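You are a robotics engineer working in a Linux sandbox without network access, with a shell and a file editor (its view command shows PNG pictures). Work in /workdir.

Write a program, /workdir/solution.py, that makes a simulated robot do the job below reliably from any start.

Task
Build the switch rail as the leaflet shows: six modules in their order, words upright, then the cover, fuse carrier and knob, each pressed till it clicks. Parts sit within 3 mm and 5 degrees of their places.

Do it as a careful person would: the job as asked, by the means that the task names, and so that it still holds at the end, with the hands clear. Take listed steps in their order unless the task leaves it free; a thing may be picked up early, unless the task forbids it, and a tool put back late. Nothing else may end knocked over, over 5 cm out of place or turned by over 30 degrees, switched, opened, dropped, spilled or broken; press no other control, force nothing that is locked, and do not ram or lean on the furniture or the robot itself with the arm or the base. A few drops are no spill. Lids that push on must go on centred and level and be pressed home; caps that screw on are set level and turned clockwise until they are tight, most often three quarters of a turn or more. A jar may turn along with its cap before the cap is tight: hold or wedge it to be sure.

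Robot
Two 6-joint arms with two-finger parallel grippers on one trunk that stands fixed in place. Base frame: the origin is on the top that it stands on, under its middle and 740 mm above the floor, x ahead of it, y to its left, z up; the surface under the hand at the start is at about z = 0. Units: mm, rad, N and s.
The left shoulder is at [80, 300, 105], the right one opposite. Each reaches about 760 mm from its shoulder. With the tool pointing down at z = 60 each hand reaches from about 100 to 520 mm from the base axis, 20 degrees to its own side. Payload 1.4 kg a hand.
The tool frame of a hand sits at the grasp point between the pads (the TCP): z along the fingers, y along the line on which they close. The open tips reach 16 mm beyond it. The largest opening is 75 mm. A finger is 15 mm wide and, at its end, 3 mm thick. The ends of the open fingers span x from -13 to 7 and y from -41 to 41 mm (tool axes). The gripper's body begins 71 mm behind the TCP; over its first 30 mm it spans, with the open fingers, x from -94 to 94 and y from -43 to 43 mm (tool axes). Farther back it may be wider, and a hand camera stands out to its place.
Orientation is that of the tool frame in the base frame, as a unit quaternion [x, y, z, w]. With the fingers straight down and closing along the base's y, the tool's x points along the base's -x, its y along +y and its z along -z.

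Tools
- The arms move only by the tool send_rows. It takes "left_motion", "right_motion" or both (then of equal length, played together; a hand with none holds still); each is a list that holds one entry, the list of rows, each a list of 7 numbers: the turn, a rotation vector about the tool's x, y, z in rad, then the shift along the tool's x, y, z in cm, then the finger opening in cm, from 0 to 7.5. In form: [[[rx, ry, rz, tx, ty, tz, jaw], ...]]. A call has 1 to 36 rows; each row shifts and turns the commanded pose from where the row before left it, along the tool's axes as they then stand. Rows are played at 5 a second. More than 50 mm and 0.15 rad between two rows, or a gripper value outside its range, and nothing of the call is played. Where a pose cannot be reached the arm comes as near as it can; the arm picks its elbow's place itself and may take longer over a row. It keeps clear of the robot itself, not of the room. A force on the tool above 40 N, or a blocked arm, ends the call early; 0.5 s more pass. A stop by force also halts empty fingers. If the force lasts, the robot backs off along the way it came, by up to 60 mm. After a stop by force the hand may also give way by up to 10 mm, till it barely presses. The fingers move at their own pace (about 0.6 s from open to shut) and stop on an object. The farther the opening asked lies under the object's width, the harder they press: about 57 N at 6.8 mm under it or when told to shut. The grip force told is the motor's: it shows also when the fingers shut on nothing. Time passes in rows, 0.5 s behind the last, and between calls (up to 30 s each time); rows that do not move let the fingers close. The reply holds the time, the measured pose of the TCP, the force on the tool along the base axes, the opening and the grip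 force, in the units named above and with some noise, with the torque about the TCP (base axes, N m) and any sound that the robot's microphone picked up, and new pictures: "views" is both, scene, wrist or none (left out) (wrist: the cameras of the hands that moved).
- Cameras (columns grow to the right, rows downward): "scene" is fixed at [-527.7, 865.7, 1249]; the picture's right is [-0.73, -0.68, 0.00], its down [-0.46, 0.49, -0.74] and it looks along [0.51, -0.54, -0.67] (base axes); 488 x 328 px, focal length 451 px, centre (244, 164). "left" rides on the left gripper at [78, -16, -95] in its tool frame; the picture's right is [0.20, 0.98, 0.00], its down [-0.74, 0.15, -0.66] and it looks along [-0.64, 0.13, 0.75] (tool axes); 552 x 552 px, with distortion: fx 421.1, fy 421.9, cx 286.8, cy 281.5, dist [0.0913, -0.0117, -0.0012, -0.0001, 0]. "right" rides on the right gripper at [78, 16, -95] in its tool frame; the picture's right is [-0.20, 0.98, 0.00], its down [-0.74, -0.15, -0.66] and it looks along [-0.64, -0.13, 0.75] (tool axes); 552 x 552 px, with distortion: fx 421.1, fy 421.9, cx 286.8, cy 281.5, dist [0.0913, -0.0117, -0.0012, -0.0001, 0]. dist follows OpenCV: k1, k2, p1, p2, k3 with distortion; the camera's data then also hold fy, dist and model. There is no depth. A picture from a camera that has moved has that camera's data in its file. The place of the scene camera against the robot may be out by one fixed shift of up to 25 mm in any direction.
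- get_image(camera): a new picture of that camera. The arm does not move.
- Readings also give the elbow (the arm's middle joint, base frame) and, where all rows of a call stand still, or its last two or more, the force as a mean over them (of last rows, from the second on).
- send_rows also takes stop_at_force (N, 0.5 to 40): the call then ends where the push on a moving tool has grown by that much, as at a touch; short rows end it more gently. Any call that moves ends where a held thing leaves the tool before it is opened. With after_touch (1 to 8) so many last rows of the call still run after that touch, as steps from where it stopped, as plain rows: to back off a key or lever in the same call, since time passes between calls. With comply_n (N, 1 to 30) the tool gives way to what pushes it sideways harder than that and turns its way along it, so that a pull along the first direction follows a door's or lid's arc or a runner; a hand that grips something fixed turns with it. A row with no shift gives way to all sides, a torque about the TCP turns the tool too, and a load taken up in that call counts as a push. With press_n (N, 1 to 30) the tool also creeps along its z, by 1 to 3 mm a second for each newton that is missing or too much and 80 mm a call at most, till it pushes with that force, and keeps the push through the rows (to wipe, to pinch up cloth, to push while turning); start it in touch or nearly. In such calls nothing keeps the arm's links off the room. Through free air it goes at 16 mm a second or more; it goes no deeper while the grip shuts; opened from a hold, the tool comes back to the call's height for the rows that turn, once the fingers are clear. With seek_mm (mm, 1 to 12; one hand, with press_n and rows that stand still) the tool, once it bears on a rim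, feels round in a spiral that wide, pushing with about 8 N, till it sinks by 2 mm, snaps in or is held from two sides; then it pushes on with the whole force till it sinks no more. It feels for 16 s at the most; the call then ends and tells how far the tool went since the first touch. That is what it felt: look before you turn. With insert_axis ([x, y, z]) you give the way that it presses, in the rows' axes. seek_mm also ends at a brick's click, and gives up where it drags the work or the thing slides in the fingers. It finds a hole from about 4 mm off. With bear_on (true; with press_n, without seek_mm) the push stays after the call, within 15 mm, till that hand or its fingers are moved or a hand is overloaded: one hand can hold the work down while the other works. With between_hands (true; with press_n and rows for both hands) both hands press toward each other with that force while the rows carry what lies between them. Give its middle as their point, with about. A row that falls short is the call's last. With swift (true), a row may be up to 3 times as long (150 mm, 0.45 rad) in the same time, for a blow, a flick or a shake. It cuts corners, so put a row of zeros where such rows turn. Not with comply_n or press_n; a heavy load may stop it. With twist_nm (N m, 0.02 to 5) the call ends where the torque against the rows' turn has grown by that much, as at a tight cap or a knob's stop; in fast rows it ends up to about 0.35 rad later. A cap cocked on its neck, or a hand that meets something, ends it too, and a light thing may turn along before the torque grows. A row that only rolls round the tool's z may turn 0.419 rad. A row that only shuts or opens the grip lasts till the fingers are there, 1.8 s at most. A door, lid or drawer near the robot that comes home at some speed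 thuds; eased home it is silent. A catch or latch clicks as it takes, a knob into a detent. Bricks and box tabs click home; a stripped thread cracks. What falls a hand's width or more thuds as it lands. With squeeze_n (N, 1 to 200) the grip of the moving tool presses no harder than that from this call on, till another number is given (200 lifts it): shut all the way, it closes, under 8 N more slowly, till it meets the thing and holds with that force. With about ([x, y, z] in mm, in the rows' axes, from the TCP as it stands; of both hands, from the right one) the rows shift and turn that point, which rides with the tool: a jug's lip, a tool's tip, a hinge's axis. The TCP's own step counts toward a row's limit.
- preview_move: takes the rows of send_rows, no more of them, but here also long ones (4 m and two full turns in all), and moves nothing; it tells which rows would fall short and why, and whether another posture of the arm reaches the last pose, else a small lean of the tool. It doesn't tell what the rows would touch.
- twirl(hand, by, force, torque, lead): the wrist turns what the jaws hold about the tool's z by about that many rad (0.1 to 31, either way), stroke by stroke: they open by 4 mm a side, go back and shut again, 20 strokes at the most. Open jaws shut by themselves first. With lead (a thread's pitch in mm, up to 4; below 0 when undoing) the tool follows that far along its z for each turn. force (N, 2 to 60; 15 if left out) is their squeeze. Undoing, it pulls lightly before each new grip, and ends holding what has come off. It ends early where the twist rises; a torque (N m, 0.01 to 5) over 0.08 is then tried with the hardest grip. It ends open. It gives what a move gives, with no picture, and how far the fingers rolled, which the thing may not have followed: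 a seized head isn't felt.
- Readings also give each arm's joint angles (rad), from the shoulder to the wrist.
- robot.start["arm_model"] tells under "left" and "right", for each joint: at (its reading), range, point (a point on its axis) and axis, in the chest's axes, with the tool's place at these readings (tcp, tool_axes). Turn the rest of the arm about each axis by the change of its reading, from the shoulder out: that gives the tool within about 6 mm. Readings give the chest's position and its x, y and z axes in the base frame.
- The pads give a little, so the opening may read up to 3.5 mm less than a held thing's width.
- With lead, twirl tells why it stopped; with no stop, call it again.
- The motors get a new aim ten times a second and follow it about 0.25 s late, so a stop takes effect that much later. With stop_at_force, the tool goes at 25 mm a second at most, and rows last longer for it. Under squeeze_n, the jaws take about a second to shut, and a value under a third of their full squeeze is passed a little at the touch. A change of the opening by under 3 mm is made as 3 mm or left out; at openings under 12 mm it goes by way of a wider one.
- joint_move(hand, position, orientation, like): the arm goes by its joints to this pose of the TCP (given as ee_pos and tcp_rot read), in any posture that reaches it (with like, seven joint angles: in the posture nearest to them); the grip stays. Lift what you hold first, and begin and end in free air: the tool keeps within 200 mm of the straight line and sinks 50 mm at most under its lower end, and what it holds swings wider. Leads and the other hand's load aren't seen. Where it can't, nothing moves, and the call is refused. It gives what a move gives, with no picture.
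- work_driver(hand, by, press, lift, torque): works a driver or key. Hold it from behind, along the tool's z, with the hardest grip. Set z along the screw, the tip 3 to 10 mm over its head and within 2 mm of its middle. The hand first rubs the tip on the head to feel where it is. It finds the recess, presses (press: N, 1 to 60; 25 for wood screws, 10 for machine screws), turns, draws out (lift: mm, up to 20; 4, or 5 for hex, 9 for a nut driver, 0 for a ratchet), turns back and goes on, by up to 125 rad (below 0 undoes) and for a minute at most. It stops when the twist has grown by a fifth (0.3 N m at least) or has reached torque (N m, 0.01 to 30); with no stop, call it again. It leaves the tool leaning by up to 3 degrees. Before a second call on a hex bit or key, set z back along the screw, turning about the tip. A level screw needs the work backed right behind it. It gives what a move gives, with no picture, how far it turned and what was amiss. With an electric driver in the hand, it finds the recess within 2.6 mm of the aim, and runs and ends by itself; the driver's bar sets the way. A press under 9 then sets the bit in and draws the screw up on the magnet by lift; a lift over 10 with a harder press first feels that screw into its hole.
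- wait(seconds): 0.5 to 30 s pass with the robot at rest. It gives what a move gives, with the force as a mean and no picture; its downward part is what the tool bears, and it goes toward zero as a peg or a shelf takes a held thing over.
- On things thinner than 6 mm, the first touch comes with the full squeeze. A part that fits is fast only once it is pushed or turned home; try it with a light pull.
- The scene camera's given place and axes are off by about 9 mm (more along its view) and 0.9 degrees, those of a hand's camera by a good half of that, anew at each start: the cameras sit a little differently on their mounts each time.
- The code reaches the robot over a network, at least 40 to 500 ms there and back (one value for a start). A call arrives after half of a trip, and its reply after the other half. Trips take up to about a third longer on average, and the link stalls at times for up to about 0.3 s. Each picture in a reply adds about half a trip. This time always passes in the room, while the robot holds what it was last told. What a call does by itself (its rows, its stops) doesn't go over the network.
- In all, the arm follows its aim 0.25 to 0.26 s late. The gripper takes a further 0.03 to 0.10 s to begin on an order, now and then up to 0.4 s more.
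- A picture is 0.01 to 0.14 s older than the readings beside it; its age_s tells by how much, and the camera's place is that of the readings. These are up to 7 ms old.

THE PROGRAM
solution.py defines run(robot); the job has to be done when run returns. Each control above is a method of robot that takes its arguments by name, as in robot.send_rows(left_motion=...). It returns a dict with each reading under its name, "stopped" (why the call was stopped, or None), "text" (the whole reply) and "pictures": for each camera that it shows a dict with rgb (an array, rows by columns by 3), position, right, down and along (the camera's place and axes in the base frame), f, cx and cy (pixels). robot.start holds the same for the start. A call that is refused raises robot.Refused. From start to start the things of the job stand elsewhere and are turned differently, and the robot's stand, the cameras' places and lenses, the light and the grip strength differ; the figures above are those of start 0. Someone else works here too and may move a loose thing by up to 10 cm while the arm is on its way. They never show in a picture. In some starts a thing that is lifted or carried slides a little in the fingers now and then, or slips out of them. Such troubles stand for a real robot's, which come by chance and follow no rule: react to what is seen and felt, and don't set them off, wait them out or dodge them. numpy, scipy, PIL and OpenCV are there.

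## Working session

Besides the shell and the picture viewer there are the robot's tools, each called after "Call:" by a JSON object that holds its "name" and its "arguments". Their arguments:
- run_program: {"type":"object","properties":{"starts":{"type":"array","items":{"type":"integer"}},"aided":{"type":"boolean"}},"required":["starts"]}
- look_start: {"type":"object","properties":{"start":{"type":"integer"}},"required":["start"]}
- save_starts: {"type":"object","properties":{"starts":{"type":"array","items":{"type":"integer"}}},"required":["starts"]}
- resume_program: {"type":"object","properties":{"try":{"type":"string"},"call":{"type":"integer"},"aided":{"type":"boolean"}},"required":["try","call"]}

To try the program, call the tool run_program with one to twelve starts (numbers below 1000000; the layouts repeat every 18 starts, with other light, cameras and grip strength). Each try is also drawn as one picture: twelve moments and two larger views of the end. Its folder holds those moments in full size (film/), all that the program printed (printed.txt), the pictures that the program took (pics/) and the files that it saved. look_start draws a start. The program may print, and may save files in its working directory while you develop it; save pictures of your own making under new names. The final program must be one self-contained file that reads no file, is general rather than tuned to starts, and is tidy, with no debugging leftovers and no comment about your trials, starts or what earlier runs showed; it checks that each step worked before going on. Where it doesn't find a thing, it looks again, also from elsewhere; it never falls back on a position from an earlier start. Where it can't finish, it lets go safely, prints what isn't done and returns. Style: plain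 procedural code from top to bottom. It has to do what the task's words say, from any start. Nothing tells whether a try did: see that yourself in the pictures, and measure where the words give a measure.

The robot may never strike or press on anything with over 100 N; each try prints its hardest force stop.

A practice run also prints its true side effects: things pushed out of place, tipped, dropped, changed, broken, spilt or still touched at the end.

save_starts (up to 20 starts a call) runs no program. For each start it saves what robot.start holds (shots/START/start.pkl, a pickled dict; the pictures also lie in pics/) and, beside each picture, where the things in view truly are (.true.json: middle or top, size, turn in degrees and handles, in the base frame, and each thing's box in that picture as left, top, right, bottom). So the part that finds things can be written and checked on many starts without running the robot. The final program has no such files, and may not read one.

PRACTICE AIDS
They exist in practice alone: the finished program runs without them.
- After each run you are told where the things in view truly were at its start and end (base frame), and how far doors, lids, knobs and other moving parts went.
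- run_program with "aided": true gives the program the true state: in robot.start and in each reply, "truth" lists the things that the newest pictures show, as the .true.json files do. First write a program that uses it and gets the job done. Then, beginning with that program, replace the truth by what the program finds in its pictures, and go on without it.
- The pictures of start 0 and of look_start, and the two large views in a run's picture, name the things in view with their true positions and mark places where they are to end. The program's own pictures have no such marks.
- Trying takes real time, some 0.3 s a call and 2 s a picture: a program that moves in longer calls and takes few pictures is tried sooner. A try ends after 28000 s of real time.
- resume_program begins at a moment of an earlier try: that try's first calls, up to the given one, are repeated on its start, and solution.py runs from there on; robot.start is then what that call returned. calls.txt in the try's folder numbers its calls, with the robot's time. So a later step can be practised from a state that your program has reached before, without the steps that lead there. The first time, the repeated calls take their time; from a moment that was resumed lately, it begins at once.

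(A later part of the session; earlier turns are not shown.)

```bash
    found.sort(key=lambda item: -item[0])
    results = [(gain, name, *refine(job, view, name, pose))
               for gain, name, pose in found[:5] if gain > max(150, 0.75 * found[0][0])]
    return max(results, key=lambda result: result[0] * result[3], default=(0, None, None, 0, 0))[1:]


def spot_parts(job, view):
    """Explains the patches in a picture that are not mat by small parts; notes those that are clear."""
    camera, K = camera_of(job, view), view["K"]
    free = unexplained(job, view)
    rows, columns = np.indices(free.shape)
    beams = rays(K, np.dstack([columns, rows])) @ camera[:3, :3].T
    depth = (15 - camera[2, 3]) / np.minimum(beams[..., 2], -0.01)
    places = camera[:3, 3] + beams * depth[..., None]
    near = (depth < 480) & (places[..., 0] > 20) & (places[..., 0] < 620) & (abs(places[..., 1]) < 640)
    odd = cv2.resize(view["scores"][MAT].astype(np.float32), free.shape[::-1]) < -2.5
    odd &= near
    for _ in range(12):
        missing = [name for name in PARTS if name not in (*job["loose"], *job["seated"], COVER)]
        patches = cv2.GaussianBlur((odd & free).astype(np.float32), (0, 0), 7 * K[0, 0] / camera[2, 3])
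        seed = np.unravel_index(patches.argmax(), patches.shape)
        if patches[seed] < 0.4 or not missing:
            return
        around = np.linalg.norm(places - places[seed], axis=2) < 40
        tints = {name: (view["scores"][paint][(around & free)[::2, ::2]] > -0.5).sum() for name, paint in ROCKERS.items()}
        names = [max(tints, key=tints.get), FUSE, DIMMER, CARRIER, KNOB]
        name, pose, sure, shown = identify(job, view, names, places[seed], free, 20)
        if name in missing and sure > 0.5 and shown > 0.85:
            job["loose"][name] = pose
        if name is not None and sure > 0.4:
            free &= ~silhouette(view, SHAPES[name], inv(camera) @ pose, 4)
        odd &= np.linalg.norm(places - places[seed], axis=2) > (12 if sure > 0.4 else 25)


def sweep(job, hand, jitter=0.0):
    """Pictures of this arm's half of the mat, one after the other."""
    side = np.sign(job["arms"][hand]["points"][0, 1])
    if job["arms"][hand]["jaw"] > 15:
        set_jaw(job, hand, 10)
    for x, y in ((430, 330), (430, 90), (280, 40), (130, 110), (260, 250), (200, 440)):
        target = np.array([x, side * y, 0]) + jitter * np.r_[job["dice"].uniform(-1, 1, 2), 0]
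        view = look_at(job, hand, target, (240, 280, 320))
        if view is not None:
            yield view


def spot_cover(job, views):
    pose, fit = find_large(job, views, COVER, np.arange(0, 180, 3) * DEG)
    if fit > 0.3:
        job["loose"][COVER] = pose


def survey(job):
    """Calibrates cameras and arms, and finds the rail, the things to keep clear of and the parts."""
    for hand in HANDS:
        calibrate_camera(job, hand)
    views = []
    for attempt in range(3):
        views += [view for hand in HANDS for view in sweep(job, hand, 30 * attempt)]
        rail, fit = find_large(job, views, "rail", np.arange(-130, -49, 4) * DEG)
        if fit > 0.15:
            break
    else:
        raise Setback("the rail is not in sight")
    job["rail"] = rail
    calibrate_arms(job)
    for view in views:
        note_rail(job, view)
    for hand in HANDS[::-1]:
        study_rail(job, hand)
    facing = np.arange(-110, -69, 2) * DEG
    for name, area in (("leaflet", lambda x, y: x > job["rail"][0, 3]),
                       ("carton", lambda x, y: y > 250), ("carton", lambda x, y: y < -250)):
        pose, fit = find_large(job, views, name, facing, area)
        if fit > 0.1:
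            job["furniture"].append((name, pose))
    job["floor"] = 0
    spot_cover(job, views)
    for view in views:
        spot_parts(job, view)


E
cat > src/9_run.py <<'E'
def new_job(robot):
    """Everything that is known about the cell, to begin with."""
    job = dict(robot=robot, reply=robot.start, arms={hand: read_arm(robot.start, hand) for hand in HANDS},
               rail=None, sightings=[], doubt=None, furniture=[], loose={}, seated=[], clicks=0,
               floor=70, dice=np.random.default_rng(0))
    balls = hand_balls(75)
    job["front"] = 25 + max((apply(tool_now(job, hand), balls[:, :3])[:, 0] + balls[:, 3]).max() for hand in HANDS)
    return job
E
./build.sh
cat > dbg.py <<'E'
import pickle, numpy as np, time, os
np.set_printoptions(precision=2,suppress=True,linewidth=200)
import sol as S
KIND={'switch rail cover':S.COVER,'black fuse carrier':S.CARRIER,'dimmer knob':S.KNOB,**{n:n for n in S.MODULES}}
def truths(lst): return {KIND[t['name']]:t for t in lst if t['name'] in KIND}
def record(robot):
    """wraps the robot so that all replies are kept"""
    log=[]
    class R:
        start=robot.start; Refused=robot.Refused
        def __getattr__(s,n):
            def f(**k):
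                r=getattr(robot,n)(**k); log.append((n,k,r)); return r
            return f
    return R(),log
def report(job,T):
    for n in S.PARTS:
        if n not in job['loose']: print('   MISSING',n,T.get(n,{}).get('centre')); continue
        M=job['loose'][n]; c=S.apply(M,S.MIDDLES[n]); t=T.get(n)
        if t: print('   %-20s'%n,c,'err',c-t['centre'],'tilt %.0f/%d'%(np.degrees(np.arccos(np.clip(M[2,2],-1,1))),t['tilt']),'yaw %.1f'%((np.degrees(np.arctan2(M[1,1],M[0,1]))-90-t['yaw']+90)%180-90))
E
cat > ../solution.py <<'E'
import sys; sys.path.insert(0,'/workdir/dev')
from dbg import *
def run(robot):
    R,log=record(robot); job=S.new_job(R); views=[]
    mv=S.make_view
    def make_view(job,hand,p):
        v=mv(job,hand,p); views.append((hand,p,v['opening'])); return v
    S.make_view=make_view
    t0=time.process_time()
    try: S.survey(job)
    finally:
        T={}
        for r in [robot.start]+[l[2] for l in log]:
            for t in r.get('truth',[]): T[t['name']]=t
        pickle.dump((robot.start,views,{k:v for k,v in job.items() if k!='robot'},list(T.values())),open('survey.pkl','wb'))
    print('cpu',time.process_time()-t0,'views',len(views),'sightings',[s['hand'][0] for s in job['sightings']])
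    for h in S.HANDS: print(h,np.degrees(job['arms'][h]['errors'][:6]),job['arms'][h]['errors'][6:9],np.degrees(job['arms'][h]['errors'][9:]))
    print('rail',job['rail'][:3,3],[(k,M[:2,3],round(np.degrees(np.arctan2(M[1,0],M[0,0])))) for k,M in job['furniture']])
    report(job,truths(T.values()))
E
```

```text
(no output)
```

Call:
{"name": "run_program", "arguments": {"starts": [7], "aided": true}}

```text
start 7: the program ran to its end; ended at 131 s after 51 calls; force stops 0; side effects: none; picture: runs/007_start7/film.png
truly, at the start (base frame, mm): white fuse module middle [390.0, -131.0, 17.0], turned 137.0 degrees; red oven module middle [145.0, -224.0, 14.0], turned 35.0 degrees; blue fridge module middle [235.0, 140.0, 14.0], turned -35.0 degrees; green washer module middle [140.0, -139.0, 14.0], turned 161.0 degrees; yellow hood module middle [401.0, 331.0, 14.0], turned -131.0 degrees; grey dimmer module middle [365.0, 52.0, 14.0], turned -39.0 degrees; switch rail cover middle [370.0, -268.0, 4.0], turned 173.0 degrees; black fuse carrier middle [350.0, -378.0, 10.0], turned -21.0 degrees; dimmer knob middle [436.0, 67.0, 9.0], turned -21.0 degrees; rail housing carton middle [515.0, 460.0, 30.0], turned -92.0 degrees; rail module carton middle [515.0, -540.0, 30.0], turned -88.0 degrees; switch rail leaflet middle [624.0, -40.0, 133.0], turned -90.0 degrees
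truly, at the end (base frame, mm): white fuse module middle [390.0, -131.0, 17.0], turned 137.0 degrees; red oven module middle [145.0, -224.0, 14.0], turned 35.0 degrees; green washer module middle [140.0, -139.0, 14.0], turned 161.0 degrees; yellow hood module middle [401.0, 331.0, 14.0], turned -131.0 degrees; grey dimmer module middle [365.0, 52.0, 14.0], turned -39.0 degrees; switch rail cover middle [370.0, -268.0, 4.0], turned 173.0 degrees; black fuse carrier middle [350.0, -378.0, 10.0], turned -21.0 degrees; rail module carton middle [515.0, -540.0, 30.0], turned -88.0 degrees; switch rail leaflet middle [624.0, -40.0, 133.0], turned -90.0 degrees
cpu 34.933334923 views 25 sightings ['l', 'r', 'r', 'r', 'r', 'r', 'l', 'l', 'l', 'l']
left [-0.97  0.78  0.09  1.06  0.11 -4.21] [ 0.57 -0.35 -0.32] [0.01 0.22 0.06]
right [ 0.09  0.4  -0.2  -0.31 -0.24 -1.5 ] [0.28 0.86 0.12] [-0.02  0.26 -0.1 ]
rail [301.3  -37.09   0.  ] [('leaflet', array([525., -56.]), -90), ('carton', array([486., 460.]), -92)]
   white fuse module    [ 392.37 -122.65   16.48] err [ 2.37  8.35 -0.52] tilt 1/0 yaw 0.7
   MISSING red oven module [145.0, -224.0, 14.0]
   blue fridge module   [234.82 145.3   13.01] err [-0.18  5.3  -0.99] tilt 82/82 yaw 1.1
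   green washer module  [ 142.17 -138.31   13.36] err [ 2.17  0.69 -0.64] tilt 82/82 yaw 0.8
   yellow hood module   [396.55 339.73  13.55] err [-4.45  8.73 -0.45] tilt 82/82 yaw -0.0
   grey dimmer module   [364.71  55.    13.99] err [-0.29  3.   -0.01] tilt 82/82 yaw -0.0
   cover                [ 372. -266.    4.] err [2. 2. 0.] tilt 0/0 yaw 1.0
   fuse carrier         [ 353.98 -379.11    9.46] err [ 3.98 -1.11 -0.54] tilt 0/0 yaw 0.3
   knob                 [435.48  74.12   8.69] err [-0.52  7.12 -0.31] tilt 0/0 yaw 21.0
```

```bash
cd /workdir; ls dev dev/src runs; wc -l dev/src/*.py; cat solution.py
```

```text
dev:
__pycache__
arm.py
ba.py
build.sh
dbg.py
geo.py
hobs.pkl
hobs2.pkl
kin.py
lib.py
mont.py
ov.py
sol.py
src
t1.py
t10.py
t11.py
t2.py
t3.py
t4.py
t5.py
t6.py
t7.py
t8.py
t9.py
v

dev/src:
1_shapes.py
2_arms.py
3_vision.py
4_survey.py
9_run.py

runs:
002_start1
003_start2
004_start2
005_start2
006_start11
006_start2
006_start7
007_start7
  224 dev/src/1_shapes.py
  286 dev/src/2_arms.py
  246 dev/src/3_vision.py
  317 dev/src/4_survey.py
    8 dev/src/9_run.py
 1081 total
import sys; sys.path.insert(0,'/workdir/dev')
from dbg import *
def run(robot):
    R,log=record(robot); job=S.new_job(R); views=[]
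    mv=S.make_view
    def make_view(job,hand,p):
        v=mv(job,hand,p); views.append((hand,p,v['opening'])); return v
    S.make_view=make_view
    t0=time.process_time()
    try: S.survey(job)
    finally:
        T={}
        for r in [robot.start]+[l[2] for l in log]:
            for t in r.get('truth',[]): T[t['name']]=t
        pickle.dump((robot.start,views,{k:v for k,v in job.items() if k!='robot'},list(T.values())),open('survey.pkl','wb'))
    print('cpu',time.process_time()-t0,'views',len(views),'sightings',[s['hand'][0] for s in job['sightings']])
    for h in S.HANDS: print(h,np.degrees(job['arms'][h]['errors'][:6]),job['arms'][h]['errors'][6:9],np.degrees(job['arms'][h]['errors'][9:]))
    print('rail',job['rail'][:3,3],[(k,M[:2,3],round(np.degrees(np.arctan2(M[1,0],M[0,0])))) for k,M in job['furniture']])
    report(job,truths(T.values()))
```

```bash
cd /workdir/dev; cat src/1_shapes.py src/2_arms.py
```

```text
"""Builds the appliance switch rail: six modules, the cover, the fuse carrier and the knob.

The hand cameras are calibrated on the fingers and the arms on the rail. Every part is found by
fitting its shape to the pictures, regrasped on the mat until it can be taken from above the right
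way round, steered into its seat by sight and pressed till it clicks. Units: mm, rad and N.
"""
import cv2
import numpy as np
from scipy.spatial import cKDTree
from scipy.spatial.transform import Rotation

DEG = np.pi / 180
HANDS = ("left", "right")
OTHER = {"left": "right", "right": "left"}
DOWN = np.diag([-1.0, 1.0, -1.0])


class Setback(Exception):
    """A step did not work out; the caller looks again and plans anew."""


# ---------------------------------------------------------------- poses

def spin(axis, angle):
    """Rotation matrices about the x (0), y (1) or z (2) axis."""
    angle = np.asarray(angle, float)
    i, j = (axis + 1) % 3, (axis + 2) % 3
    R = np.zeros(angle.shape + (3, 3))
    R[..., axis, axis] = 1
    R[..., i, i] = R[..., j, j] = np.cos(angle)
    R[..., j, i], R[..., i, j] = np.sin(angle), -np.sin(angle)
    return R


def turn(vector):
    return Rotation.from_rotvec(vector).as_matrix()


def rotvec(R):
    return Rotation.from_matrix(R).as_rotvec()


def frame(R=np.eye(3), p=(0, 0, 0)):
    R, p = np.asarray(R), np.asarray(p)
    M = np.zeros(np.broadcast_shapes(R.shape[:-2], p.shape[:-1]) + (4, 4))
    M[..., :3, :3], M[..., :3, 3], M[..., 3, 3] = R, p, 1
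    return M


def shift(x=0, y=0, z=0):
    return frame(p=(x, y, z))


def inv(M):
    return np.linalg.inv(M)


def apply(M, points):
    """The points (n, 3) as moved by one pose or by each of many."""
    points = np.asarray(points, float)
    if points.ndim == 1:
        return M[..., :3, :3] @ points + M[..., :3, 3]
    return points @ np.swapaxes(M[..., :3, :3], -1, -2) + M[..., None, :3, 3]


def nudge(M, step, pivot):
    """M shifted by step[:3] and turned by step[3:] about the pivot."""
    R = turn(step[3:])
    return frame(R, pivot - R @ pivot + step[:3]) @ M


def offset(A, B, at=(0, 0, 0)):
    """The shift (of their own point `at`) and the turn that take pose A to pose B."""
    return np.r_[apply(B, at) - apply(A, at), rotvec(B[:3, :3] @ A[:3, :3].T)]


def size(vector):
    return float(np.linalg.norm(vector))


# ---------------------------------------------------------------- shapes

(MAT, BLACK, WHITE, GREY, RED, BLUE, GREEN, YELLOW, WOOD, CARD, ORANGE, SLATE, PAPER, METAL,
 MIRROR) = range(15)

# Mean and spread of log brightness, greenness and warmth, each against the mat's.
PAINTS = np.array([
    [[-0.15, 0.000, 0.00], [0.45, 0.022, 0.045]],
    [[-1.10, -0.100, -0.01], [0.45, 0.050, 0.075]],
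    [[0.25, -0.107, 0.035], [0.40, 0.026, 0.055]],
    [[-0.15, -0.112, -0.02], [0.35, 0.026, 0.055]],
    [[-0.60, -0.480, 0.95], [0.45, 0.140, 0.300]],
    [[-0.45, -0.170, -0.80], [0.45, 0.060, 0.260]],
    [[-0.40, 0.450, -0.18], [0.45, 0.170, 0.130]],
    [[-0.35, 0.390, 1.40], [0.45, 0.140, 0.330]],
    [[-0.20, -0.047, 0.50], [0.45, 0.030, 0.100]],
    [[-0.25, -0.110, 0.68], [0.45, 0.040, 0.170]],
    [[-0.20, -0.200, 1.35], [0.45, 0.090, 0.300]],
    [[-0.30, -0.120, -0.04], [0.35, 0.026, 0.055]],
    [[0.15, -0.105, 0.08], [0.40, 0.028, 0.070]],
    [[0.10, -0.112, 0.00], [0.85, 0.030, 0.060]],
    [[-0.30, -0.035, -0.01], [0.65, 0.055, 0.065]]], np.float32)


def solid(low, high, paint, side=None):
    """The convex piece between two matching flat outlines."""
    low, high = np.array(low, float), np.array(high, float)
    corners = np.vstack([low, high])
    cap = np.cross(low[1] - low[0], low[2] - low[1])
    normals = np.vstack([np.cross(np.roll(low, -1, 0) - low, high - low), cap, cap])
    anchors = np.vstack([low, high[0], low[0]])
    outward = np.sign(((anchors - corners.mean(0)) * normals).sum(1))
    normals *= (outward / np.linalg.norm(normals, axis=1))[:, None]
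    return dict(corners=corners, normals=normals, offsets=(normals * anchors).sum(1),
                starts=np.vstack([low, high, low]),
                ends=np.vstack([np.roll(low, -1, 0), np.roll(high, -1, 0), high]),
                paints=np.array([paint if side is None else side] * len(low) + [paint] * 2))


def box(sx, sy, z0, z1, paint, side=None, x=0, y=0):
    outline = np.array([[-1, -1, 0], [1, -1, 0], [1, 1, 0], [-1, 1, 0]]) * [sx / 2, sy / 2, 0]
    return solid(outline + [x, y, z0], outline + [x, y, z1], paint, side)


def drum(d0, d1, z0, z1, paint, side=None, sides=20):
    ring = spin(2, np.arange(sides) * 2 * np.pi / sides)[:, :, 0] / 2
    return solid(ring * d0 + [0, 0, z0], ring * d1 + [0, 0, z1], paint, side)


def pierced(sx, sy, hx, hy, places, z0, z1, paint, side=None):
    """A slab with a row of hx by hy holes."""
    bounds = np.r_[-sx / 2, np.add.outer(places, [-hx / 2, hx / 2]).ravel(), sx / 2].reshape(-1, 2)
    return ([box(sx, (sy - hy) / 2, z0, z1, paint, side, y=s * (sy + hy) / 4) for s in (-1, 1)]
            + [box(b - a, hy, z0, z1, paint, side, x=(a + b) / 2) for a, b in bounds])


def moved(pieces, M):
    out = []
    for piece in pieces:
        normals = piece["normals"] @ M[:3, :3].T
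        out.append(dict(piece, normals=normals, offsets=piece["offsets"] + normals @ M[:3, 3],
                        **{key: apply(M, piece[key]) for key in ("corners", "starts", "ends")}))
    return out


def corners_of(pieces):
    return np.vstack([piece["corners"] for piece in pieces])


def middle_of(pieces):
    corners = corners_of(pieces)
    return (corners.min(0) + corners.max(0)) / 2


def module(paint, *top):
    """A module: x across it, y towards the top of its word, z up from its foot."""
    return [box(22, 40, 0, 22, BLACK), box(28, 46, 22, 24, paint), *top]


def fingers(opening):
    """Both fingers in the tool frame, from their sections (z, x from, x to, inside, outside)."""
    sections = [(15.5, -5, 6, 0, 2.75), (0, -19.2, 5.9, 0.15, 5.65), (-11.3, -29.6, 5.9, 0.9, 7.65),
                (-50.7, -65, 5.9, 3.3, 24.5), (-68, -94, 5.9, 3.3, 25)]
    out = []
    for s in (-1, 1):
        rings = [[[x, s * (opening / 2 + y), z] for x, y in ((a, i), (b, i), (b, o), (a, o))]
                 for z, a, b, i, o in sections]
        out += [solid(low, high, BLACK) for low, high in zip(rings, rings[1:])]
    return out


BAYS = (np.arange(6) - 2.5) * 31
RAIL_TOP = 41.5
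ROCKERS = {"red oven module": RED, "blue fridge module": BLUE,
           "green washer module": GREEN, "yellow hood module": YELLOW}
FUSE, DIMMER = "white fuse module", "grey dimmer module"
COVER, CARRIER, KNOB = "cover", "fuse carrier", "knob"
MODULES = [FUSE, *ROCKERS, DIMMER]
PARTS = [*MODULES, COVER, CARRIER, KNOB]

SHAPES = {
    FUSE: module(WHITE, *pierced(23, 31.5, 10.2, 24.7, [0], 24, 33, WHITE)),
    **{name: module(WHITE, box(23, 31.5, 24, 33, WHITE), box(18.7, 25.3, 33, 39, paint))
       for name, paint in ROCKERS.items()},
    DIMMER: module(GREY, box(23, 31.5, 24, 33, GREY), drum(6, 6, 33, 46, METAL, sides=8)),
    COVER: pierced(218, 58, 26, 33.8, BAYS, 0, 8, METAL, MIRROR),
    CARRIER: [box(9.6, 24, 0, 9, BLACK), box(16, 27, 9, 19, BLACK)],
    KNOB: [drum(28, 28, 0, 16.5, METAL, MIRROR), drum(28, 25, 16.5, 18, METAL)],
    "rail": [*pierced(211.7, 51.9, 22.5, 40.5, BAYS, 11.3, RAIL_TOP, SLATE, BLACK),
             box(207, 47, 11.3, RAIL_TOP - 23, BLACK), box(283, 80, 0.5, 11.3, WOOD),
             *[box(10.8, 47.8, RAIL_TOP, RAIL_TOP + 2, SLATE, BLACK, x=x) for x in (-99.7, 99.7)],
             *[box(119.7, 12.6, 11.3, 21.3, WOOD, y=y) for y in (-32.7, 32.7)],
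             *moved([drum(15, 20, 0, 22, ORANGE, sides=10)], frame(spin(1, 90 * DEG), (-128, 0, 27)))],
    "carton": [box(130, 360, 0, 60, CARD)],
    "leaflet": [solid([[-210, 0, 0], [210, 0, 0], [210, 195, 0], [-210, 195, 0]],
                      [[-210, 130, 265], [210, 130, 265], [210, 135, 265], [-210, 135, 265]], PAPER)],
}

# Where each part belongs in the rail's frame, whose x runs from the orange gland to the far end.
SEATS = {**{name: shift(x, 0, RAIL_TOP - 22) for name, x in zip(MODULES, BAYS)},
         COVER: shift(0, 0, RAIL_TOP + 2), CARRIER: shift(BAYS[0], 0, RAIL_TOP + 2),
         KNOB: shift(BAYS[5], 0, RAIL_TOP + 12)}


def rests_of(name):
    """The poses in which a part can lie on the mat, upright first."""
    if name in MODULES:
        tilts = [(1, 0), (1, -82.3), (1, 82.3), (0, 82.3), (0, -82.3), (1, 133 if name == DIMMER else 180)]
    elif name == CARRIER:
        tilts = [(1, 0), (1, 90), (1, -90), (1, 70.5), (1, -70.5), (0, 90), (0, -90), (1, 180)]
    else:
        tilts = [(1, 0), (1, 180)] + [(1, 90)] * (name == KNOB)
    out = []
    for axis, angle in tilts:
        M = frame(spin(axis, angle * DEG))
        x, y, _ = apply(M, middle_of(SHAPES[name]))
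        out.append(shift(-x, -y, -apply(M, corners_of(SHAPES[name]))[:, 2].min()) @ M)
    return np.array(out)


RESTS = {name: rests_of(name) for name in PARTS}
MIDDLES = {name: middle_of(pieces) for name, pieces in SHAPES.items()}


# ---------------------------------------------------------------- arms

HOME = np.array([0, 0, np.pi / 2, np.pi / 2, np.pi / 2, 0])
JOINT_AXES = (2, 1, 1, 1, 0, 2)


def read_pose(reply, hand):
    return frame(Rotation.from_quat(reply[hand + "_tcp_rot"]).as_matrix(), reply[hand + "_ee_pos"])


def given_camera(picture):
    axes = np.c_[picture["right"], picture["down"], picture["along"]]
    return frame(Rotation.from_matrix(axes).as_matrix(), picture["position"])


def read_arm(start, hand):
    """The arm's geometry at the HOME angles, with room for its calibration."""
    model, joints = start["arm_model"][hand], [0, 1, 3, 4, 5, 6]
    chest = np.array(start["chest position"])
    points, axes = np.array(model["point"])[joints] + chest, np.array(model["axis"])[joints]
    M = np.eye(4)
    for i, angle in enumerate(HOME - np.array(model["at"])[joints]):
        step = nudge(np.eye(4), np.r_[0, 0, 0, axes[i] * angle], points[i])
        points[i], axes[i], M = apply(M, points[i]), M[:3, :3] @ axes[i], M @ step
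    mount = inv(read_pose(start, hand)) @ given_camera(start["pictures"][hand])
    return dict(points=points, signs=np.round(axes.sum(1)), limits=np.array(model["range"])[joints],
                tool=frame(DOWN, apply(M, np.array(model["tcp"]) + chest)), given_mount=mount,
                mount=mount, errors=np.zeros(12), jaw=75.0, mat=None, load=None)


def chain(arm, q):
    """The tool's pose and each joint's point and axis at the joint angles q."""
    M, points, axes = frame(p=np.zeros(q.shape[:-1] + (3,))), [], []
    for i, (point, axis, sign) in enumerate(zip(arm["points"], JOINT_AXES, arm["signs"])):
        points.append(apply(M, point))
        axes.append(M[..., :3, axis] * sign)
        R = spin(axis, sign * (q[..., i] - HOME[i]))
        M = M @ frame(R, point - R @ point)
    return M @ arm["tool"], np.stack(points, -2), np.stack(axes, -2)


def solve(arm, G):
    """The joint angles for tool poses G, and how far from full stretch the arm is."""
    p = arm["points"]
    wrist = np.array([p[5, 0], p[0, 1], p[4, 2]])
    R = G[..., :3, :3] @ DOWN
    W = G[..., :3, 3] + R @ (wrist - arm["tool"][:3, 3]) - [p[0, 0], p[0, 1], 0]
    yaw = np.arctan2(W[..., 1], W[..., 0])
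    R = spin(2, -yaw) @ R
    pitch, roll = np.arctan2(R[..., 0, 2], R[..., 2, 2]), np.arctan2(R[..., 1, 0], R[..., 1, 1])
    lean = -np.arcsin(np.clip(R[..., 1, 2], -1, 1))
    base, upper, fore, hand = (v[2] + 1j * v[0] for v in (p[1], p[2] - p[1], p[3] - p[2], wrist - p[3]))
    span = W[..., 2] + 1j * (np.hypot(W[..., 0], W[..., 1]) + p[0, 0]) - base - hand * np.exp(1j * pitch)
    bend = (abs(span) ** 2 - abs(upper) ** 2 - abs(fore) ** 2) / (2 * abs(upper) * abs(fore))
    elbow = np.arccos(np.clip(bend, -1, 1)) - np.angle(fore / upper)
    shoulder = np.angle(span / (upper + fore * np.exp(1j * elbow)))
    angles = np.stack([yaw, shoulder, elbow, pitch - shoulder - elbow, lean, roll], -1)
    return HOME + arm["signs"] * angles, 2 * (1 - abs(bend))


def trim_of(arm):
    return frame(turn(arm["errors"][9:]), arm["errors"][6:9])


def true_tool(arm, q):
    """Where the tool really is when the motors read q."""
    return chain(arm, q + arm["errors"][:6])[0] @ trim_of(arm)


def reach(arm, G):
    """The motor angles that really put the tool at G, and their margin to the arm's limits."""
    q, slack = solve(arm, G @ inv(trim_of(arm)))
    q = q - arm["errors"][:6]
    return q, np.minimum(slack, np.minimum(q - arm["limits"][:, 0], arm["limits"][:, 1] - q).min(-1))


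def angles_now(job, hand):
    return solve(job["arms"][hand], read_pose(job["reply"], hand))[0]


def tool_now(job, hand):
    return true_tool(job["arms"][hand], angles_now(job, hand))


def width_now(job, hand):
    return job["reply"][hand + "_grip_width"]


# ---------------------------------------------------------------- clearance

def hand_balls(opening):
    """Balls (x, y, z, radius) that cover the gripper, its camera and the wrist."""
    balls = []
    for z in (15.5, 11, 6, 0, -6, -12, -22, -32, -42, -52, -62):
        back = np.interp(-z, [-15.5, 11.3, 50.7, 68], [-5, -29.6, -65, -94])
        thick = np.interp(-z, [-15.5, 11.3, 50.7], [2.75, 7.65, 24.5])
        balls += [(x, s * (opening / 2 + y), z, 0.07 * (15.5 - z)) for s in (-1, 1)
                  for x in (6, (6 + back) / 2, back) for y in ([thick] if z < 0 else [0, thick])]
    balls += [(x, y, -84, 22) for x in (-80, -50, -20, 8) for y in (-52, -18, 18, 52)]
    balls += [(86, y, -109, 26) for y in (-16, 16)]
    return np.array(balls + [(45, 0, -118, 24), (-55, 0, -125, 50), (-44, 0, -195, 85)])


def block(M, pieces):
    """The box round some pieces, as (pose, half sizes, rounding)."""
    corners = corners_of(pieces)
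    return M @ frame(p=middle_of(pieces)), np.ptp(corners, axis=0) / 2, 0


def rod(a, b, radius):
    a, b = np.array(a, float), np.array(b, float)
    R = Rotation.align_vectors([b - a], [[0, 0, 1]])[0].as_matrix()
    return frame(R, (a + b) / 2), np.array([0, 0, size(b - a) / 2]), radius


def fixed_blocks(job):
    """The robot's mast and feet, the rail with what it holds, the cartons and the leaflet."""
    blocks = [rod((0, 0, -50), (0, 0, 400), 54)]
    for arm in job["arms"].values():
        x, y, _ = arm["points"][0]
        blocks += [rod((x, y, -50), (x + 20, y, 115), 50), (shift(x, y), np.array([40, 102, 8]), 0)]
    if job["rail"] is not None:
        rail = SHAPES["rail"]
        groups = [rail[:9], rail[10:11], rail[13:15], rail[15:]]
        blocks += [block(job["rail"], pieces) for pieces in groups]
        blocks += [block(job["rail"] @ SEATS[name], SHAPES[name]) for name in job["seated"]]
    for kind, M in job["furniture"]:
        if kind == "leaflet":
            slope = frame(spin(0, -np.arctan2(130, 265)))
            blocks.append((M @ slope @ shift(0, 60, 130), np.array([213, 60, 170]), 0))
        else:
            blocks.append(block(M, SHAPES[kind]))
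    return blocks


def part_blocks(job, but=None):
    return [block(M, SHAPES[name]) for name, M in job["loose"].items() if name != but]


def arm_blocks(job, hand):
    """An arm as an obstacle to the other one."""
    tool, joints, _ = chain(job["arms"][hand], angles_now(job, hand))
    return [rod(joints[1], joints[2], 50), rod(joints[2], joints[3], 50), rod(joints[3], joints[5], 70),
            (tool @ shift(0, 0, -60), np.array([105, 65, 75]), 0)]


def gaps(points, blocks):
    """The distance of each point from the nearest block, up to 150 mm."""
    flat = points.reshape(-1, 3).astype(np.float32)
    out = np.full(len(flat), 150, np.float32)
    for M, half, rounding in blocks:
        local = np.abs((flat - M[:3, 3].astype(np.float32)) @ M[:3, :3].astype(np.float32))
        x, y, z = (local[:, i] - np.float32(half[i]) for i in range(3))
        outside = np.sqrt(np.maximum(x, 0) ** 2 + np.maximum(y, 0) ** 2 + np.maximum(z, 0) ** 2)
        out = np.minimum(out, outside + np.minimum(np.maximum(np.maximum(x, y), z), 0) - rounding)
    return out.reshape(points.shape[:-1])


def clearance(G, balls, blocks, floor=0):
    """For each tool pose, the smallest gap between the balls and the blocks or the mat."""
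    points = apply(G, balls[:, :3])
    above = np.where(balls[:, 3] < 1.5, 150, points[..., 2] - floor)
    return (np.minimum(gaps(points, blocks), above) - balls[:, 3]).min(-1)


def own_gap(arm, q, G):
    """The gap between the gripper and its own upper arm."""
    joints = chain(arm, q)[1]
    a, d = joints[..., 1:2, :], joints[..., 2:3, :] - joints[..., 1:2, :]
    points = apply(G, [(86, 0, -109), (0, 55, -84), (0, -55, -84), (-80, 55, -84), (-80, -55, -84)]) - a
    along = np.clip((points * d).sum(-1, keepdims=True) / (d * d).sum(-1, keepdims=True), 0, 1)
    return np.linalg.norm(points - along * d, axis=-1).min(-1) - 80


# ---------------------------------------------------------------- moves

def send(job, hand, rows, **options):
    """Plays rows, keeps the readings and notes clicks."""
    for first in range(0, len(rows), 36):
        part = [[float(v) for v in row] for row in rows[first:first + 36]]
        job["reply"] = job["robot"].send_rows(**{hand + "_motion": [part]}, **options)
        job["clicks"] += "click" in job["reply"]["text"].lower()
        if job["reply"]["stopped"]:
            break
    return job["reply"]


def still(job, hand, count):
    return [[0, 0, 0, 0, 0, 0, job["arms"][hand]["jaw"] / 10]] * count


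def rows_through(job, hand, path, pace):
    """Rows from where the motors stand through the motor angles in path, pace mm at most each."""
    poses = chain(job["arms"][hand], np.array([angles_now(job, hand), *path]))[0]
    rows = []
    for A, B in zip(poses, poses[1:]):
        twist, step = rotvec(A[:3, :3].T @ B[:3, :3]), B[:3, 3] - A[:3, 3]
        count = int(max(size(twist) / 0.14, size(step) / pace)) + 1
        for i in range(count):
            R = A[:3, :3] @ turn(twist * i / count)
            rows.append([*twist / count, *R.T @ step / count / 10, job["arms"][hand]["jaw"] / 10])
    return rows


def glide(job, hand, goal, pace=12, **options):
    """Moves the tool straight to a nearby pose; tells whether it got there without a stop."""
    arm = job["arms"][hand]
    q = np.clip(reach(arm, goal)[0], *arm["limits"].T)
    return not send(job, hand, rows_through(job, hand, [q], pace) + still(job, hand, 1), **options)["stopped"]


def set_jaw(job, hand, opening, **options):
    job["arms"][hand]["jaw"] = float(np.clip(opening, 0, 75))
    send(job, hand, still(job, hand, 3), **options)
    return width_now(job, hand)


def moving_balls(job, hand):
    """The gripper's balls, with those of the part that it holds."""
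    balls, load = hand_balls(width_now(job, hand)), job["arms"][hand]["load"]
    if load is not None:
        points = apply(load["pose"], edge_samples(SHAPES[load["name"]], 25)[0])
        balls = np.vstack([balls, np.c_[points, np.full(len(points), 2.0)]])
    return balls


def route(job, hand, goal):
    """Motor angles along a clear way to the goal: the lowest arc, else by way of a posture nearer in."""
    arm = job["arms"][hand]
    blocks = fixed_blocks(job) + part_blocks(job) + arm_blocks(job, OTHER[hand])
    balls = np.vstack([moving_balls(job, hand), [(0, 0, 15, 4)]])
    ends = [tool_now(job, hand), goal]
    first, last = angles_now(job, hand), reach(arm, goal)[0]
    within = lambda q: np.clip(q, arm["limits"][:, 0] + 0.02, arm["limits"][:, 1] - 0.02)
    raised = lambda z: [within(reach(arm, shift(z=max(0, z - G[2, 3])) @ G)[0]) for G in ends]
    choices = [[]] + [raised(z) for z in (60, 90, 120, 150, 180)]
    for z in (130, 180):
        a, b = raised(z)
        for share in (0.5, 0.2, 0.8):
            via = a + share * (b - a)
            choices += [[a, np.r_[via[0], shoulder, elbow, 1.25, np.pi / 2, via[5]], b]
                        for shoulder, elbow in ((0.0, 1.6), (-0.35, 1.85))]
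    best, best_score = None, -np.inf
    for vias in choices:
        keys, path = [first, *vias, last], [first]
        for a, b in zip(keys, keys[1:]):
            count = int(np.abs((b - a) * [1, 1, 1, 0.6, 0.6, 0.5]).max() / 0.03) + 1
            path += [a + (b - a) * (i + 1) / count for i in range(count)]
        path = np.array(path)
        poses = true_tool(arm, path)
        room = np.minimum(clearance(poses, balls, blocks, job["floor"]), own_gap(arm, path, poses))
        from_ends = [np.abs(path - end).max(1) * 60 + gap - 1 for end, gap in ((first, room[0]), (last, room[-1]))]
        score = (room - np.minimum(np.minimum(*from_ends), 12)).min()
        if score > best_score:
            best, best_score = path, score
        if score >= 0:
            break
    if best_score < -7:
        raise Setback("no clear way for the %s hand" % hand)
    return [*best[2:-1:2], last]


def travel(job, hand, goal):
    """Moves the tool to the goal round everything that is known to be in the way."""
    rows = rows_through(job, hand, route(job, hand, goal), 40)
    stopped = send(job, hand, rows + still(job, hand, 1))["stopped"]
    miss = offset(tool_now(job, hand), goal)
    if stopped or size(miss[:3]) > 15 or size(miss[3:]) > 0.1:
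        raise Setback("the %s hand did not get there (%s)" % (hand, stopped or "it fell short"))


def park(job, hand):
    """Folds an arm away on its own side."""
    arm = job["arms"][hand]
    q = np.array([-0.25, -0.2, 1.85, 1.25, np.pi / 2, 0])
    if np.abs(angles_now(job, hand) - q).max() > 0.1:
        travel(job, hand, true_tool(arm, q))


def make_way(job, hand):
    """Parks the other arm unless it stands well over on its own side."""
    other = OTHER[hand]
    if angles_now(job, other)[0] > 0.02:
        park(job, other)
```

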